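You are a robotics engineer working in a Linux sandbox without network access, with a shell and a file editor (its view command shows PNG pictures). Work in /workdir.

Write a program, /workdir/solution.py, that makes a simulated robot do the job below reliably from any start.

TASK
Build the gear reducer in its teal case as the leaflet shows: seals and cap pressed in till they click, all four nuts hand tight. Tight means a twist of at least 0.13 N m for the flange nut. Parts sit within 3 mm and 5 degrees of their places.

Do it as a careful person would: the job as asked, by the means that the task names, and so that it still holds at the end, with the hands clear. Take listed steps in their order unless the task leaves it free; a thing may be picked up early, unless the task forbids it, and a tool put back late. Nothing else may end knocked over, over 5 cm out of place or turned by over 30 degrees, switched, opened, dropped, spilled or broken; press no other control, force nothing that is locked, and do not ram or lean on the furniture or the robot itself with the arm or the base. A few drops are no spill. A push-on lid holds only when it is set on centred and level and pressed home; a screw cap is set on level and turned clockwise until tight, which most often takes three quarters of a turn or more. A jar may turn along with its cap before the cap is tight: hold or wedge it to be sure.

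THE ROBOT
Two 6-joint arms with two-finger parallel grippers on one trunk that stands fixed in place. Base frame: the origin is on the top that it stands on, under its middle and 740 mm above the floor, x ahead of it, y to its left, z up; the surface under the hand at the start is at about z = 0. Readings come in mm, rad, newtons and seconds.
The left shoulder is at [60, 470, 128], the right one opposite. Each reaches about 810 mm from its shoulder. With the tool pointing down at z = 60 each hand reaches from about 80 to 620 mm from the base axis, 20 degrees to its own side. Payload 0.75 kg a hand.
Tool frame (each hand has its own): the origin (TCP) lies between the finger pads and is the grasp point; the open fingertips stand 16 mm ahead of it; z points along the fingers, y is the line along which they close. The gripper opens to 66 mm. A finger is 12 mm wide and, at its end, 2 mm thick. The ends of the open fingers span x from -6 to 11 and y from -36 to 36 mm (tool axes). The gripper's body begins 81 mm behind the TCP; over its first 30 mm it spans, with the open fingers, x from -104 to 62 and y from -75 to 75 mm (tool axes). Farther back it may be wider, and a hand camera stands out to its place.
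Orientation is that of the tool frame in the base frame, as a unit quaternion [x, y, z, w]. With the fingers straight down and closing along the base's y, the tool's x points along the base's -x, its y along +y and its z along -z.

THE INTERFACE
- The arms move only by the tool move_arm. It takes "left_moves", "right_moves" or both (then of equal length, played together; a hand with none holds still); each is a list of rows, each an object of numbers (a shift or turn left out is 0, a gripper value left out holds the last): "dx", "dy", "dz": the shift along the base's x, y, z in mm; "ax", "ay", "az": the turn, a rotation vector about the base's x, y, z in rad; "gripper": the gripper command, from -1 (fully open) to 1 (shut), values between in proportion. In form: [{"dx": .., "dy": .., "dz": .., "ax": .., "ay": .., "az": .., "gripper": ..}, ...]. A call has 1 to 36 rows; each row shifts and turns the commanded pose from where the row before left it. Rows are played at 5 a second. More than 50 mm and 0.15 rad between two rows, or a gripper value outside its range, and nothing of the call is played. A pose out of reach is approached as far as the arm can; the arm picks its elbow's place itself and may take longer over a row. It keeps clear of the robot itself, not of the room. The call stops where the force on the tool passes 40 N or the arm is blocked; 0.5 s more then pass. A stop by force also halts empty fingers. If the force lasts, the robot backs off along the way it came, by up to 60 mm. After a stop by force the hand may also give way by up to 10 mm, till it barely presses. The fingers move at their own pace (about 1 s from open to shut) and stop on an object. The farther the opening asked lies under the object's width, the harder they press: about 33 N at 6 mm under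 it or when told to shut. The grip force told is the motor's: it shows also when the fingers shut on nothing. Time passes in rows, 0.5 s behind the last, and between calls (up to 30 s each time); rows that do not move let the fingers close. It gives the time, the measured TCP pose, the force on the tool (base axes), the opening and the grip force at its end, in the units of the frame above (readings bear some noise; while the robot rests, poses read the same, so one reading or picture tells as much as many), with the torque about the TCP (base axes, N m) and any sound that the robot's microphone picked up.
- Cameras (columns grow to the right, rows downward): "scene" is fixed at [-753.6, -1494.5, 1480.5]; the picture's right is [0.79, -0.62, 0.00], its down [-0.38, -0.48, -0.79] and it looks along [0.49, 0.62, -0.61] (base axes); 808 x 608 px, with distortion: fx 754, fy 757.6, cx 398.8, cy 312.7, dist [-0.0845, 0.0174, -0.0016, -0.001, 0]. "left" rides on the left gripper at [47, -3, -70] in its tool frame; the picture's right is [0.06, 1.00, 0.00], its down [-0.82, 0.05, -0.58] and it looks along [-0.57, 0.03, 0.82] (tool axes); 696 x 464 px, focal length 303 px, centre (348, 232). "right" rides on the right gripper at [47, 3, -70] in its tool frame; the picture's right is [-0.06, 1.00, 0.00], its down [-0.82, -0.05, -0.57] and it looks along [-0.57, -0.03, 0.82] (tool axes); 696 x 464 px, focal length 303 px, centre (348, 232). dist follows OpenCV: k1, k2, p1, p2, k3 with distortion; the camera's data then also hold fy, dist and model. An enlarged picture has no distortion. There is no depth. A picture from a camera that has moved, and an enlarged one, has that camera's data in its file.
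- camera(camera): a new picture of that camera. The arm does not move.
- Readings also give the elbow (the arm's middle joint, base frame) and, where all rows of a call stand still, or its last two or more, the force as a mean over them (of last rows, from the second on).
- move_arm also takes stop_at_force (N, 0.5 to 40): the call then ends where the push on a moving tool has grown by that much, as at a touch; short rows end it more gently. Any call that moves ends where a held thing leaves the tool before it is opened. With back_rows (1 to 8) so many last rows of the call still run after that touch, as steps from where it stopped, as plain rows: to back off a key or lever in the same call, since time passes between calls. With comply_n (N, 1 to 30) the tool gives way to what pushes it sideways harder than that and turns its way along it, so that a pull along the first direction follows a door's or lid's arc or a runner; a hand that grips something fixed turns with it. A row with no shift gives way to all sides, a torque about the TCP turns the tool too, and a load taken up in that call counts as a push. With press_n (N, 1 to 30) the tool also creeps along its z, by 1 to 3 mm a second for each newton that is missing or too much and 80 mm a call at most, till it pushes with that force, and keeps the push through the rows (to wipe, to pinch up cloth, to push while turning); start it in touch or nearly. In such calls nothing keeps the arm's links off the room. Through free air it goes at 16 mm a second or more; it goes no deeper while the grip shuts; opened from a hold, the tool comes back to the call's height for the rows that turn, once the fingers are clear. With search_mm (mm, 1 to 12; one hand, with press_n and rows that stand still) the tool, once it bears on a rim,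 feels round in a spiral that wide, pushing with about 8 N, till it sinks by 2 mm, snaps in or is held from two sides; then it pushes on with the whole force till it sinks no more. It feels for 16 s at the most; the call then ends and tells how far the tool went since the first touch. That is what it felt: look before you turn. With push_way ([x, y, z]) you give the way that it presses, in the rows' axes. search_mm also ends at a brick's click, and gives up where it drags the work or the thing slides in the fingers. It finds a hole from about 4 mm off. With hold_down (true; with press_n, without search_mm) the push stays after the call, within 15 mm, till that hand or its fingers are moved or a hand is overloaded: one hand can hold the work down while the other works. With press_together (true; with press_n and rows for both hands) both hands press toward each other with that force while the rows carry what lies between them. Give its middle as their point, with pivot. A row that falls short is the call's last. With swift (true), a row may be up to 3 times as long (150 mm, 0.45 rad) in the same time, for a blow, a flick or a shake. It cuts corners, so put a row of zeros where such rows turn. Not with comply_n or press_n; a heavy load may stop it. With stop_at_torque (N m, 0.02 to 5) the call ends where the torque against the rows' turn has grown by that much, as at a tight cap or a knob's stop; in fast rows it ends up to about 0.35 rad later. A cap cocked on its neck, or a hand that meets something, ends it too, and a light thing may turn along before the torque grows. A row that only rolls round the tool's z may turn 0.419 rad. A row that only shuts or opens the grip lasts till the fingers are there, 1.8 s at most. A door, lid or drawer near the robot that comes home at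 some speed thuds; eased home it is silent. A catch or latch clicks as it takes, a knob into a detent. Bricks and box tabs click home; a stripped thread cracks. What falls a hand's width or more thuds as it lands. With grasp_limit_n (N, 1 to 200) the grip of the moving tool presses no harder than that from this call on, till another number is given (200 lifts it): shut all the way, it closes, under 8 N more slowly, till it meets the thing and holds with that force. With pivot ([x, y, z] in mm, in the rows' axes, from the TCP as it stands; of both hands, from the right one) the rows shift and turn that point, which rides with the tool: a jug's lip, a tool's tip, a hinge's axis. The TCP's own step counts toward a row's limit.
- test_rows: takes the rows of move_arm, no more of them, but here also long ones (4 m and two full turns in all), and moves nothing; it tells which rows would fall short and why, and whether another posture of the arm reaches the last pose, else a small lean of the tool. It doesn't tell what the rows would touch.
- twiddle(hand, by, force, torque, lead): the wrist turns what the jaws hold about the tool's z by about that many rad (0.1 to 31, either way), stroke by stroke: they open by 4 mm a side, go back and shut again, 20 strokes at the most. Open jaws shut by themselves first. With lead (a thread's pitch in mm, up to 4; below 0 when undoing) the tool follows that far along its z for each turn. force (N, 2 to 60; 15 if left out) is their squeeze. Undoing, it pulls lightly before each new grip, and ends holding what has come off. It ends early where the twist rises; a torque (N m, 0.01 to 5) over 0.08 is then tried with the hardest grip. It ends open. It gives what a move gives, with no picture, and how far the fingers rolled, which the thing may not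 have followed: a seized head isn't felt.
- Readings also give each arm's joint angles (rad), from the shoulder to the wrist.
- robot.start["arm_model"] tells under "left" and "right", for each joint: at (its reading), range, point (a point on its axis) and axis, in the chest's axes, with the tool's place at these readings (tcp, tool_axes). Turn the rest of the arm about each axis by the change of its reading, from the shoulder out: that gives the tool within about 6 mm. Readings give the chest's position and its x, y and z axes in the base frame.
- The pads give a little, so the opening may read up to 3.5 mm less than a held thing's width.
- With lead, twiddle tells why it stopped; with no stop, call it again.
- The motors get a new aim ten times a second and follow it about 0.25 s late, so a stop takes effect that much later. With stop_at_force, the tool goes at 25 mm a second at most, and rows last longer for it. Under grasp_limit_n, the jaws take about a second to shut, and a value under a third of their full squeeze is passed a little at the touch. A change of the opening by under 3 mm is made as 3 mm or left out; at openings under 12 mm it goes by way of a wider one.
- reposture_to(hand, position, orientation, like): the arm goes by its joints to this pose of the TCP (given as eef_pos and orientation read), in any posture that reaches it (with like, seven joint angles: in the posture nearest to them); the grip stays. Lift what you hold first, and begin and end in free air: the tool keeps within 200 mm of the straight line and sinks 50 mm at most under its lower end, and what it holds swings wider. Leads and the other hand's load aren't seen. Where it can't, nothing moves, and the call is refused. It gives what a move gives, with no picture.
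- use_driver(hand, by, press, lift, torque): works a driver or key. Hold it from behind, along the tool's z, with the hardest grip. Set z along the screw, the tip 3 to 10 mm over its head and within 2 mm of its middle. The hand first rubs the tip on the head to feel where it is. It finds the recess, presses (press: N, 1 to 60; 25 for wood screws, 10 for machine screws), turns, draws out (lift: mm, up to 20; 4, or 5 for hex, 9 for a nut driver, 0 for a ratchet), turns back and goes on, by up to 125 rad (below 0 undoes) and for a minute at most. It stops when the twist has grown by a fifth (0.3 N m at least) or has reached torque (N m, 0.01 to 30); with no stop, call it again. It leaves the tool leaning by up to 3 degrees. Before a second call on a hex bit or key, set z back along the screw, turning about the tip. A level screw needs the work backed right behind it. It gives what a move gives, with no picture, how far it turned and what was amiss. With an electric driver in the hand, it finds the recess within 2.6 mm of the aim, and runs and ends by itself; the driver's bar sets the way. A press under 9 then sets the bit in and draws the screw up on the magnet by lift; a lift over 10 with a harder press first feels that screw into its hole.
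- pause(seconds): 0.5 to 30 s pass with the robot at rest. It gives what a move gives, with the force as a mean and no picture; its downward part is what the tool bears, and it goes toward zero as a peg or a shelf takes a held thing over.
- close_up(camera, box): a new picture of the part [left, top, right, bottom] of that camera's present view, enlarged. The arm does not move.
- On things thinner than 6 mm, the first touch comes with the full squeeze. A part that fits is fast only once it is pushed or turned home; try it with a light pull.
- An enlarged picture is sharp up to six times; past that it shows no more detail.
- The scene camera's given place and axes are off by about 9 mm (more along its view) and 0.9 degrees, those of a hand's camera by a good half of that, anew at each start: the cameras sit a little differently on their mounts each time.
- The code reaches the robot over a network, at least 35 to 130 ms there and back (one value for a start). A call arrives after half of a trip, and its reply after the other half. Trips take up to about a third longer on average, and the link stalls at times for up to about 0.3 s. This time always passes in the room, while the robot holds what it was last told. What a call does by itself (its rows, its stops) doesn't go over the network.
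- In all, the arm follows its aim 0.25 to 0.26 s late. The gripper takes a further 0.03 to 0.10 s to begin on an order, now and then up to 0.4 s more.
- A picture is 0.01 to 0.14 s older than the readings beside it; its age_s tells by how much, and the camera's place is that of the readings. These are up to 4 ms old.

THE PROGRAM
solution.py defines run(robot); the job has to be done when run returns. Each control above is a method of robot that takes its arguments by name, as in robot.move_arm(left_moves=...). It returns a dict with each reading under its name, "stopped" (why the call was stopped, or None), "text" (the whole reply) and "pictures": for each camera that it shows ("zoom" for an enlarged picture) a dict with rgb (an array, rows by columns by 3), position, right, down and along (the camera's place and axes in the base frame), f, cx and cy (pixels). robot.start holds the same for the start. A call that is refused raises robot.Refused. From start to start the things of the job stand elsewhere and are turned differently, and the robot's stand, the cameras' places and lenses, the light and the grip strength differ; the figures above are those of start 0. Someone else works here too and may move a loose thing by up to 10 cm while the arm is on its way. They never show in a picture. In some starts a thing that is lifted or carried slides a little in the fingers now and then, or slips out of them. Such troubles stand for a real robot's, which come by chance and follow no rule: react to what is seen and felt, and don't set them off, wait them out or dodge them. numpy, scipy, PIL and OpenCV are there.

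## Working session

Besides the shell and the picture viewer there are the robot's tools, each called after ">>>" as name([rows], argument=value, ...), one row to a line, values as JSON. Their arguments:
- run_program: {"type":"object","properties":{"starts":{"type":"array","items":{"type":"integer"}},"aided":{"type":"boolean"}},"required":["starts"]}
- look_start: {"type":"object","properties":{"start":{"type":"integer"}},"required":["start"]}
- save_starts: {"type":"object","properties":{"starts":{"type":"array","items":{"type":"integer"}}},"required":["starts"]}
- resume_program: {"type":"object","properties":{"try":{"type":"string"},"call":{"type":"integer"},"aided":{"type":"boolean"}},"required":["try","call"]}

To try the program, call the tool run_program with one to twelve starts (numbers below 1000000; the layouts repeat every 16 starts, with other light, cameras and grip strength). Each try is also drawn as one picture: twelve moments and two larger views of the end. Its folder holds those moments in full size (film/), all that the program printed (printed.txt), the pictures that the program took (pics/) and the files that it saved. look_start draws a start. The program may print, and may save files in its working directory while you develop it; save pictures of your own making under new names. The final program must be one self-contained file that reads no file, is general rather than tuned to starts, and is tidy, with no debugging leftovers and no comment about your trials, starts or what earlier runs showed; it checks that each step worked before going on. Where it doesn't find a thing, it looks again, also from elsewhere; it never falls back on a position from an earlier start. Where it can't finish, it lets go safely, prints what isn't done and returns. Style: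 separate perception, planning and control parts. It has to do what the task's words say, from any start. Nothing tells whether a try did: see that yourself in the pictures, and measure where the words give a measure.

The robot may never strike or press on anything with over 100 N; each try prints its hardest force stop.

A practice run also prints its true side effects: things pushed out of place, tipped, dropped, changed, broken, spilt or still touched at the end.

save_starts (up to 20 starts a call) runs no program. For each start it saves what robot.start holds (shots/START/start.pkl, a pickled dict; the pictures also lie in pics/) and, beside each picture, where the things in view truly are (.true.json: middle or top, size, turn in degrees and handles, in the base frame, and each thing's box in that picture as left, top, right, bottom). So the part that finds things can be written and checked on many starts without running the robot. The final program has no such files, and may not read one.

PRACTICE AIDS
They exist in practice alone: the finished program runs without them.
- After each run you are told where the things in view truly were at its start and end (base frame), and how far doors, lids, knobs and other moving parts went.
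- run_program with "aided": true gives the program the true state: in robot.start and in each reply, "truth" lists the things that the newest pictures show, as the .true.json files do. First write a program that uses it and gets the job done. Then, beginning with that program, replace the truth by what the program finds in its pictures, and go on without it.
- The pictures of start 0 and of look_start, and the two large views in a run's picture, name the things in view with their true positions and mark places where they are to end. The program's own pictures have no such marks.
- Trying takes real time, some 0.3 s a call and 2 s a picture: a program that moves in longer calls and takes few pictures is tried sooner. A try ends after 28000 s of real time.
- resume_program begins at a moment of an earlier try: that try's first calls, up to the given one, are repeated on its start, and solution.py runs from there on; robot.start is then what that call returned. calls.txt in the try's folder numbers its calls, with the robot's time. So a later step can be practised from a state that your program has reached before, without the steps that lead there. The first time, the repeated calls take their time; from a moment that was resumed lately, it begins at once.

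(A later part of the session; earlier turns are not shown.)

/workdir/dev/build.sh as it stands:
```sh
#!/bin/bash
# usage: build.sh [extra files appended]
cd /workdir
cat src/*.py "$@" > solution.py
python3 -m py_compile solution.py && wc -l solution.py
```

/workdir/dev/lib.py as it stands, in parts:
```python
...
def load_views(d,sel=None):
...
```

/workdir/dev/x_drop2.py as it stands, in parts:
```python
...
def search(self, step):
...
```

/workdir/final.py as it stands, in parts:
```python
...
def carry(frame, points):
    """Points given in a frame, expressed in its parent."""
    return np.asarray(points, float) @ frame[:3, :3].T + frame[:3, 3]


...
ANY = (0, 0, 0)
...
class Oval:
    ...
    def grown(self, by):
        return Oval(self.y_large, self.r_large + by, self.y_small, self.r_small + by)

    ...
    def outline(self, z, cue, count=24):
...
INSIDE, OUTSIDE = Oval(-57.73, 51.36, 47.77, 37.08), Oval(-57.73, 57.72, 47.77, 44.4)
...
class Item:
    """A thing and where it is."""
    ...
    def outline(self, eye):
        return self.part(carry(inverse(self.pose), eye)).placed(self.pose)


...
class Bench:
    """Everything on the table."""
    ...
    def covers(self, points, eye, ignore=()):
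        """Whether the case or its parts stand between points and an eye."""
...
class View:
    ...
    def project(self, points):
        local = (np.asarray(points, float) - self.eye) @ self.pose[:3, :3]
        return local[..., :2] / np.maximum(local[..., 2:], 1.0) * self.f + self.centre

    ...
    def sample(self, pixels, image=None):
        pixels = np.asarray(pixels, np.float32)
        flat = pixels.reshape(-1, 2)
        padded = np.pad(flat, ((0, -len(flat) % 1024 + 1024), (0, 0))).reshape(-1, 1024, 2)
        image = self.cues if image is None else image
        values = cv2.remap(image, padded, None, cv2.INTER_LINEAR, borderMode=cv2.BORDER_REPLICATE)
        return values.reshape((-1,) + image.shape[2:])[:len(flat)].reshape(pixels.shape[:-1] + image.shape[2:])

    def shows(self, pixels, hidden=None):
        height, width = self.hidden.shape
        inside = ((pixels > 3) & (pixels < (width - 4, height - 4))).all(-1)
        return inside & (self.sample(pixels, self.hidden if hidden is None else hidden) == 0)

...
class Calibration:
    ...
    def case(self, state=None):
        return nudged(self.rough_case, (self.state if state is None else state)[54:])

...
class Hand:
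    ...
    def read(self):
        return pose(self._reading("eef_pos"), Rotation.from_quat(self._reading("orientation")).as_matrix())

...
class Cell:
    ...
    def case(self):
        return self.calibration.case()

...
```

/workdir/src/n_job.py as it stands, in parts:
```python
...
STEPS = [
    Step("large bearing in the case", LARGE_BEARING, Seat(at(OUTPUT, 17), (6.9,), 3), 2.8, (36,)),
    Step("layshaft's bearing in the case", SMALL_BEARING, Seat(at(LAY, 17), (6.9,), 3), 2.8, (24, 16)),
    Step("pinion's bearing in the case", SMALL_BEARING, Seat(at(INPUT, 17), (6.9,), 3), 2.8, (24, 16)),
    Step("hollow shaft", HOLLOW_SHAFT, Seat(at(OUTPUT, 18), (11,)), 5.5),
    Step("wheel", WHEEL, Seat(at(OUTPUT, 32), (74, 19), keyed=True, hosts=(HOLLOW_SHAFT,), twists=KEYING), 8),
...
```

View /workdir/pics/b.png

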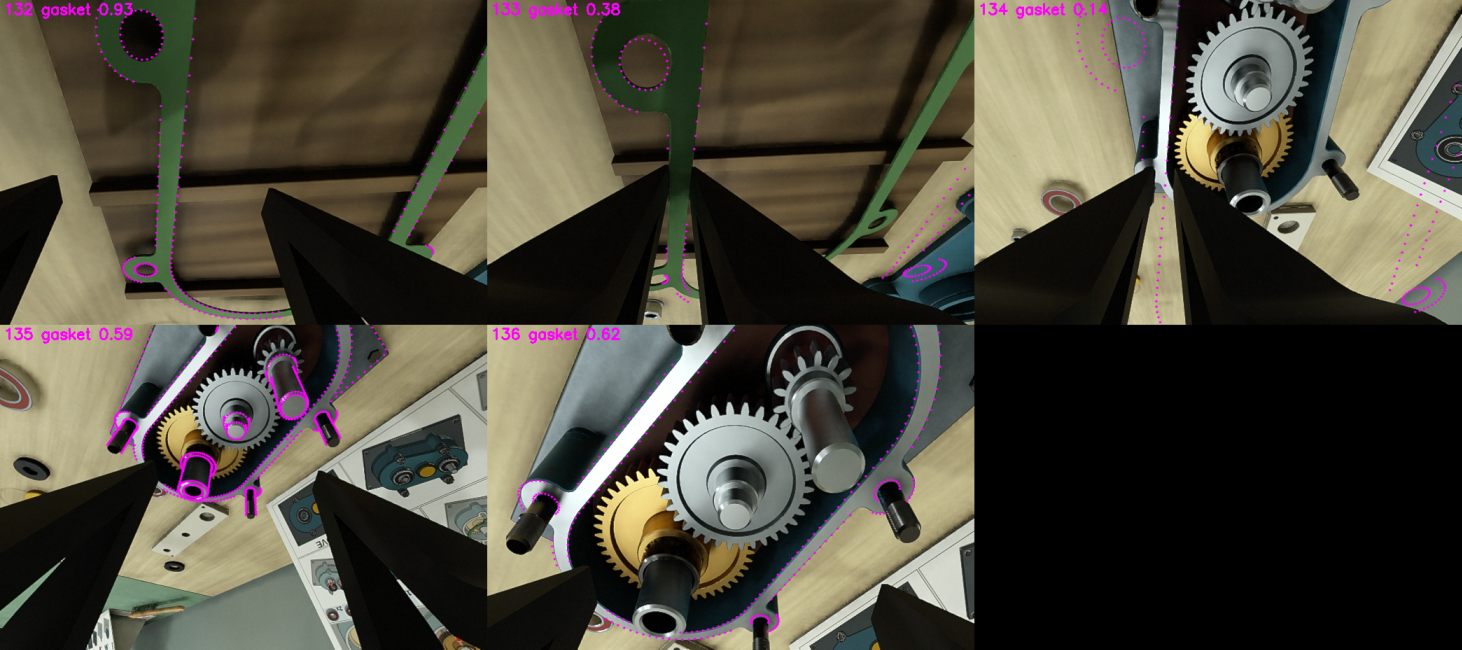

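View /workdir/pics/a.png

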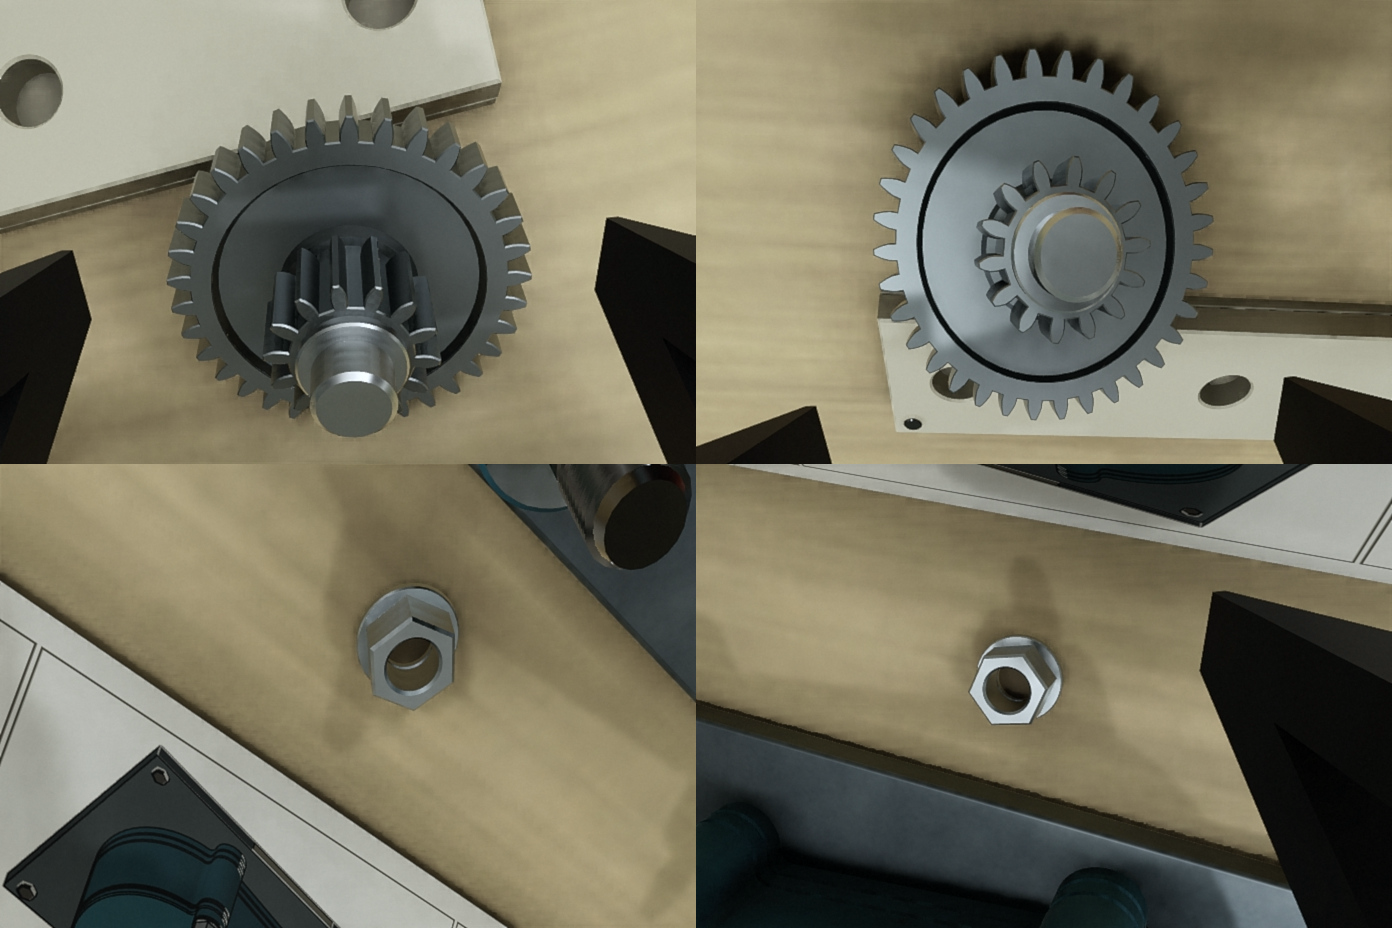

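```bash
cd /workdir; rm -f pics/a.png; python dev/show.py 065_start1051 260-261 2 1; cat src/g_survey.py; cat > /tmp/g.py <<'E'
exec(open('/workdir/dev/lib.py').read())
import re
for d in sys.argv[1:]:
    K={}
    for l in open(f'/workdir/runs/{d}/notes.txt'):
        m=re.search(r' p(\d+) INSPECT (gasket) ([0-9.]+) (\d+) \[(.*)\]',l)
        if m: K[int(m.group(1))]=(float(m.group(3)),np.array(m.group(5).split(),float))
    for v in load_views(d,lambda e:e['n'] in K):
        n=v.e['n']; case=v.e['case']
        B=Bench(case,[]); B.fitted=[Item(s.part,case@s.seat.pose) for s in STEPS[:9]]; it=B.fitted[-1]
        top=carry(it.pose,OUTSIDE.grown(-3.3).outline(2,ANY,10).points)
        top=top[~B.covers(top,v.eye,ignore=[it])]; px=v.project(top); px=px[v.shows(px)]
        s=v.sample(px)
        print(d[-4:],K[n][0],len(px),np.percentile(s[:,1],[20,50,80]).round(2),np.percentile(s[:,2],[20,50,80]).round(2),flush=True)
E
timeout 200 python /tmp/g.py $(cd runs; ls -d 065_* 058_start103[0-4]*)
```

```text
2

# ======================================================================================
# PERCEPTION: finding the things on the bench
# ======================================================================================


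DOUBTFUL, CERTAIN = 0.3, 0.7
# The plainest things are looked for first: the places that they take are closed to the others.
SEARCH_ORDER = [COVER, GASKET, WHEEL, CAP, LARGE_BEARING, SMALL_BEARING, LARGE_SEAL, SMALL_SEAL,
                LAYSHAFT, HOLLOW_SHAFT, PINION, SLEEVE, NUT]


def ramp(values, zero, one):
    return np.clip((values - zero) / (one - zero), 0, 1)


def colour_maps(view):
    """How much each pixel of a view is of each colour, from 0 to 255."""
    tint = tints(view)
    light, red, yellow = np.moveaxis(tint, -1, 0)
    rough = cv2.GaussianBlur(abs(tint - cv2.GaussianBlur(tint, (0, 0), 3)).sum(-1), (0, 0), 2.5)
    maps = {"table": ramp(abs(red - 0.135), 0.09, 0.05) * ramp(abs(yellow - 0.335), 0.14, 0.08)
            * ramp(light, -0.9, -0.6) * ramp(rough, 0.16, 0.08),
            "red": cv2.dilate(ramp(red, 0.28, 0.45), np.ones((5, 5))),
            "green": cv2.dilate(ramp(red, -0.05, -0.18) * ramp(yellow, 0.25, 0.38), np.ones((5, 5))),
            "grey": cv2.dilate(ramp(yellow, 0.26, 0.16) * ramp(abs(red - 0.04), 0.14, 0.08) * ramp(light, -1.1, -0.7), np.ones((3, 3))),
            "yellow": ramp(yellow, 0.65, 0.85),
            "bronze": ramp(yellow, 0.38, 0.5) * ramp(red, -0.05, 0.05) * ramp(light, -0.8, -0.5),
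            "teal": ramp(red, -0.15, -0.3) * ramp(yellow, 0.25, 0.1),
            "black": ramp(light, -0.6, -0.9) * ramp(yellow, 0.28, 0.2),
            "dim": ramp(light, -0.35, -0.75),
            "pale": ramp(yellow, 0.29, 0.23) * ramp(abs(red - 0.05), 0.08, 0.05) * ramp(light, -0.35, -0.15),
            "rough": ramp(rough, 0.07, 0.2)}
    return {name: cv2.pyrDown((255 * values).astype(np.uint8)) for name, values in maps.items()}


class Chart:
    """The bench as seen from straight above, put together from many views, for any height."""
    CORNER, CELL, SHAPE = np.array([0.0, -620.0]), 2.0, (620, 370)

    def __init__(self, views):
        self.views, self.layers = views, {}
        self.colours = [colour_maps(view) for view in views]
        self.weights = []
        for view in views:
            pixels = np.stack(np.meshgrid(*(np.arange(0, size, 2) for size in view.hidden.shape[::-1])), -1)
            self.weights.append((view.shows(pixels) * np.maximum(-unit(view.ray(pixels))[..., 2], 0) ** 10).astype(np.float32))

    def place(self, cell):
        return np.r_[self.CORNER + self.CELL * np.asarray(cell), 0]

    def layer(self, colour, z):
        """How much of a colour lies on the level z. A half stands for what no view shows."""
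        z = 8 * round(z / 8)
        if (colour, z) not in self.layers:
            total, weight = np.full(self.SHAPE, 0.0005, np.float32), np.full(self.SHAPE, 0.001, np.float32)
            for view, colours, weights in zip(self.views, self.colours, self.weights):
                lens = np.array([[view.f, 0, view.centre[0]], [0, view.f, view.centre[1]], [0, 0, 2]])
                warp = lens @ view.pose[:3, :3].T @ np.c_[self.CELL * X, self.CELL * Y, self.place((0, 0)) + z * Z - view.eye]
                both = cv2.warpPerspective(np.dstack([weights * colours[colour] / 255, weights]), warp, self.SHAPE[::-1],
                                           flags=cv2.INTER_LINEAR | cv2.WARP_INVERSE_MAP)
                total, weight = total + both[..., 0], weight + both[..., 1]
            self.layers[colour, z] = (255 * total / weight).astype(np.uint8)
        return self.layers[colour, z]

    def match(self, swatches):
        """How well swatches fit at each cell, from 0 to 1."""
        score = 1.0
        for colour, points in swatches:
            total = np.zeros(self.SHAPE, np.float32)
            for point in points:
                slide = np.float32([[1, 0, -round(point[0] / self.CELL)], [0, 1, -round(point[1] / self.CELL)]])
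                total += cv2.warpAffine(self.layer(colour.split()[-1], point[2]), slide, self.SHAPE[::-1],
                                        flags=cv2.INTER_NEAREST, borderValue=128)
            share = total / (255 * len(points))
            score = score * (0.05 + 0.95 * (1 - share if colour.startswith("not") else share))
        return score ** (1 / len(swatches))

    def bare_spots(self):
        """A grid of places, each with the radius of the bare table round it."""
        bare = cv2.medianBlur(self.layer("table", 0), 7) > 140
        radius = cv2.distanceTransform(bare.astype(np.uint8), cv2.DIST_L2, 3) * self.CELL
        return [(self.place((column, row)), float(radius[row, column]))
                for row in range(0, self.SHAPE[0], 15) for column in range(0, self.SHAPE[1], 15)]

    def proposals(self, part, tilt):
        """The places where a part's colours fit best, as (score, pose)."""
        swatches = fallen_swatches(part, tilt) if tilt else part.swatches
        spins = np.arange(0, 360, 12) if tilt else np.arange(0, 360 / part.fold, 6) if part.fold in (1, 2) else [0]
        best, best_spin = np.zeros(self.SHAPE, np.float32), np.zeros(self.SHAPE)
        for spin in rad(spins):
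            score = self.match([(colour, carry(part.resting(tilt, spin), points)) for colour, points in swatches])
            best_spin[score > best], best = spin, np.maximum(best, score)
        rows, columns = np.nonzero((best >= cv2.dilate(best, np.ones((15, 15)))) & (best > 0.5))
        order = np.argsort(-best[rows, columns])
        return [(float(best[row, column]), shifted(part.resting(tilt, best_spin[row, column]), self.place((column, row))))
                for row, column in zip(rows[order], columns[order])]


def fallen_swatches(part, tilt):
    """A shaft that lies on its side covers the table along its axis and leaves it bare beside it."""
    if part is LAYSHAFT:
        rest = part.resting(tilt, 0)
        beside = carry(inverse(rest), ring(45, 0, carry(rest, part.height / 2 * Z)[:2]))
        small_gear = np.vstack([arc(15, z, ANY, 5, span=np.pi + np.array([-1.2, 1.2])).points for z in (16, 24)])
        return [("not table", np.vstack([ring(22, 46), grid((-7,), (0,), 3), grid((-7,), (0,), 62)])), ("rough", ring(34, 44)),
                ("rough", small_gear), ("not rough", beside), ("table", beside)]
    heights = np.linspace(4, part.height - 4, 12)
    radii = [max(tube.outer for tube in part.pieces if tube.low - 3 <= z <= tube.high + 3) for z in heights]
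    sides = np.array([[0, side * radius, z] for z, radius in zip(heights, radii) for side in (1, -1)])
    return [("not table", np.vstack([heights[:, None] * Z, sides * (1, 0.7, 1)])), ("rough", sides * (1, 0.9, 1)),
            ("not rough", np.array([-14 * Z, (part.height + 14) * Z])), ("table", sides[::2] + 12 * Y), ("table", sides[1::2] - 12 * Y)]


def clearest_views(views, bench, item):
    """The views that show most of a thing, and from nearest above."""
    def worth(view):
        points = item.hull[::3]
        shown = view.shows(view.project(points)) & ~bench.covers(points, view.eye)
        return (shown.mean() > 0.6) * shown.mean() ** 3 * view.f / length(item.place - view.eye) * unit(view.eye - item.place)[2] ** 2

    ranked = sorted(((worth(view), index) for index, view in enumerate(views)), reverse=True)
    return [views[index] for value, index in ranked[:3] if value > 0.4 * ranked[0][0] > 0]


def confirm(views, bench, item):
    """Fits a thing's edges where it is thought to be. Gives how well they agree and its pose."""
    fits = [measure_on_table(view, item, 6) for view in clearest_views(views, bench, item)]
    if not fits:
        return 0.0, item.pose
    return np.mean([fit.share for fit in fits]), max(fits, key=lambda fit: fit.matched).pose


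def find(chart, bench, part, within_reach_of):
    """The likeliest free place of a part, or None. Its colours propose places and its edges confirm one."""
    def candidates(tilt):
        for score, frame in chart.proposals(part, tilt):
            for ground in bench.grounds(part, frame):
                item = Item(part, raised(frame, ground))
                if min(length((item.place - shoulder)[:2]) for shoulder in within_reach_of) < 660 and bench.has_room_for(item):
                    yield score, item

    best, best_belief = None, DOUBTFUL
    for tilt in (0, *part.tumbles):
        for score, item in islice(candidates(tilt), 14):
            if best_belief > min(CERTAIN, score):
                break
            share, item.pose = confirm(chart.views, bench, item)
            item.why = (score, share)
            if score * share > best_belief:
                best, best_belief = item, score * share
    return best


def take_stock(views, bench, wanted, shoulders):
    """Finds the wanted parts on the table anew, and the first time also the things that they must not be confused with."""
    chart = Chart(views)
    bench.loose, bench.bare_spots = [], chart.bare_spots()
    for part in (RACK, LEAFLET):
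        if not any(item.part is part for item in bench.fixtures):
            bench.fixtures += [Item(part, frame) for _, frame in chart.proposals(part, 0)[:1]]
    for part in SEARCH_ORDER:
        for _ in range(wanted.count(part)):
            item = find(chart, bench, part, shoulders)
            if item is None:
                break
            bench.loose.append(item)
            if part is GASKET and item.place[2] > TRAY.height / 2:
                bench.fixtures = [other for other in bench.fixtures if other.part is not TRAY]
                bench.fixtures.append(Item(TRAY, raised(item.pose, -item.place[2])))
1030 0.85 38 [-0.28 -0.27 -0.26] [0.44 0.46 0.47]
1031 0.85 38 [-0.33 -0.32 -0.31] [0.43 0.44 0.46]
1032 0.76 36 [-0.32 -0.3  -0.29] [0.42 0.44 0.46]
1033 0.75 39 [-0.32 -0.31 -0.3 ] [0.43 0.44 0.45]
1034 0.76 37 [-0.38 -0.37 -0.35] [0.34 0.37 0.38]
1040 0.84 33 [-0.3  -0.29 -0.28] [0.44 0.45 0.47]
1041 0.69 36 [-0.31 -0.29 -0.28] [0.43 0.45 0.46]
1042 0.8 35 [-0.32 -0.31 -0.31] [0.43 0.44 0.46]
1043 0.72 38 [-0.35 -0.33 -0.32] [0.39 0.4  0.41]
1044 0.83 34 [-0.27 -0.26 -0.25] [0.46 0.47 0.49]
1045 0.77 35 [-0.31 -0.3  -0.29] [0.46 0.47 0.48]
1046 0.69 37 [-0.33 -0.31 -0.31] [0.43 0.44 0.45]
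1047 0.62 39 [-0.06 -0.05 -0.04] [0.   0.04 0.05]
1048 0.73 36 [-0.31 -0.29 -0.28] [0.39 0.4  0.42]
1049 0.8 39 [-0.27 -0.26 -0.25] [0.46 0.48 0.49]
1055 0.78 38 [-0.29 -0.27 -0.26] [0.44 0.46 0.48]
```

View /workdir/pics/a.png

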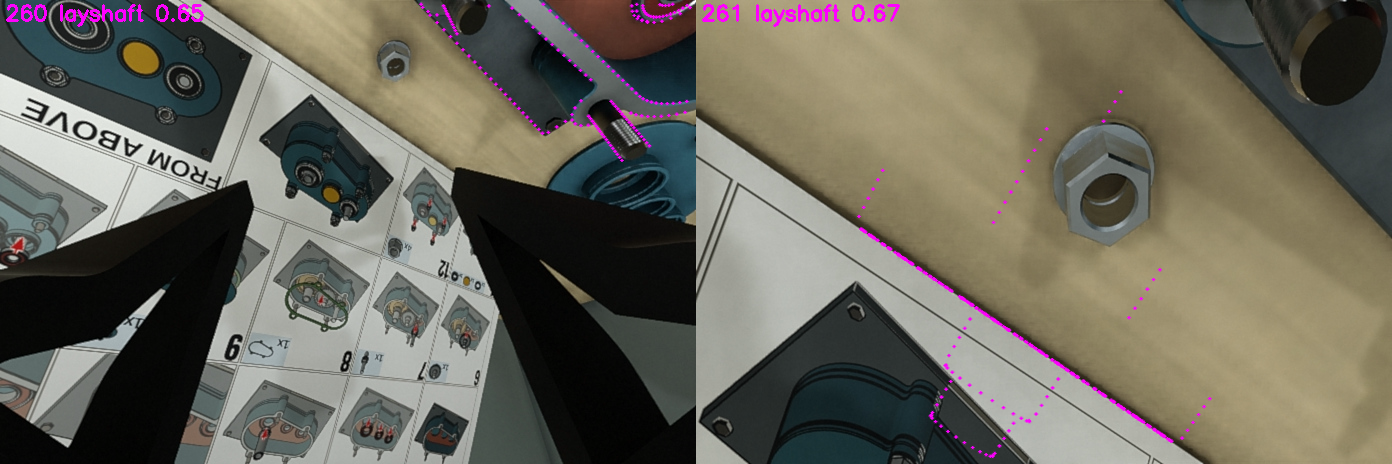

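```bash
cd /workdir; ls src; grep -n "tone" -r src | head -40; cat /tmp/g.py; cat dev/b.sh
```

```text
a_geometry.py
b_edges.py
c_arm.py
d_shapes.py
d_zparts.py
e_vision.py
f_calibration.py
g_scene.py
g_survey.py
g_tstrays.py
h_plan.py
k_hand.py
l_cell.py
m_skills.py
n_job.py
src/g_scene.py:202:def shows_tone(view, bench, item, frame):
src/g_scene.py:203:    """Whether a part's top, where nothing covers it, has the part's tone if it stands at this pose."""
src/g_scene.py:204:    if not item.part.tone:
src/g_scene.py:206:    weights, least, share = item.part.tone
src/m_skills.py:323:        if fit.share > max(least, item.part.plain) and fit.matched > 24 and shows_tone(view, bench, item, fit.pose):
src/d_zparts.py:120:    tone: tuple = ()            # if its seat looks like it: weights on the cues, the least they give, on what share of its top
src/d_zparts.py:185:                 ("table", ring(outer + 9, 0))], tone=(REDDER, 0.2, 0.5))
src/d_zparts.py:193:                tone=(DARKER, -4.35, 0.8))
src/d_zparts.py:201:           [("yellow", ring(14, 8)), ("not rough", ring(5, 8)), ("table", ring(26, 0))], tone=(YELLOWER, 0.65, 0.8))
exec(open('/workdir/dev/lib.py').read())
import re
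for d in sys.argv[1:]:
    K={}
    for l in open(f'/workdir/runs/{d}/notes.txt'):
        m=re.search(r' p(\d+) INSPECT (gasket) ([0-9.]+) (\d+) \[(.*)\]',l)
        if m: K[int(m.group(1))]=(float(m.group(3)),np.array(m.group(5).split(),float))
    for v in load_views(d,lambda e:e['n'] in K):
        n=v.e['n']; case=v.e['case']
        B=Bench(case,[]); B.fitted=[Item(s.part,case@s.seat.pose) for s in STEPS[:9]]; it=B.fitted[-1]
        top=carry(it.pose,OUTSIDE.grown(-3.3).outline(2,ANY,10).points)
        top=top[~B.covers(top,v.eye,ignore=[it])]; px=v.project(top); px=px[v.shows(px)]
        s=v.sample(px)
        print(d[-4:],K[n][0],len(px),np.percentile(s[:,1],[20,50,80]).round(2),np.percentile(s[:,2],[20,50,80]).round(2),flush=True)
#!/bin/bash
# dev build: src + devtools + experiment
cd /workdir; dev/build.sh dev/devtools.py "$@" && python3 -m pyflakes solution.py 2>/dev/null | grep -v 'redefinition\|imported but' | head
```

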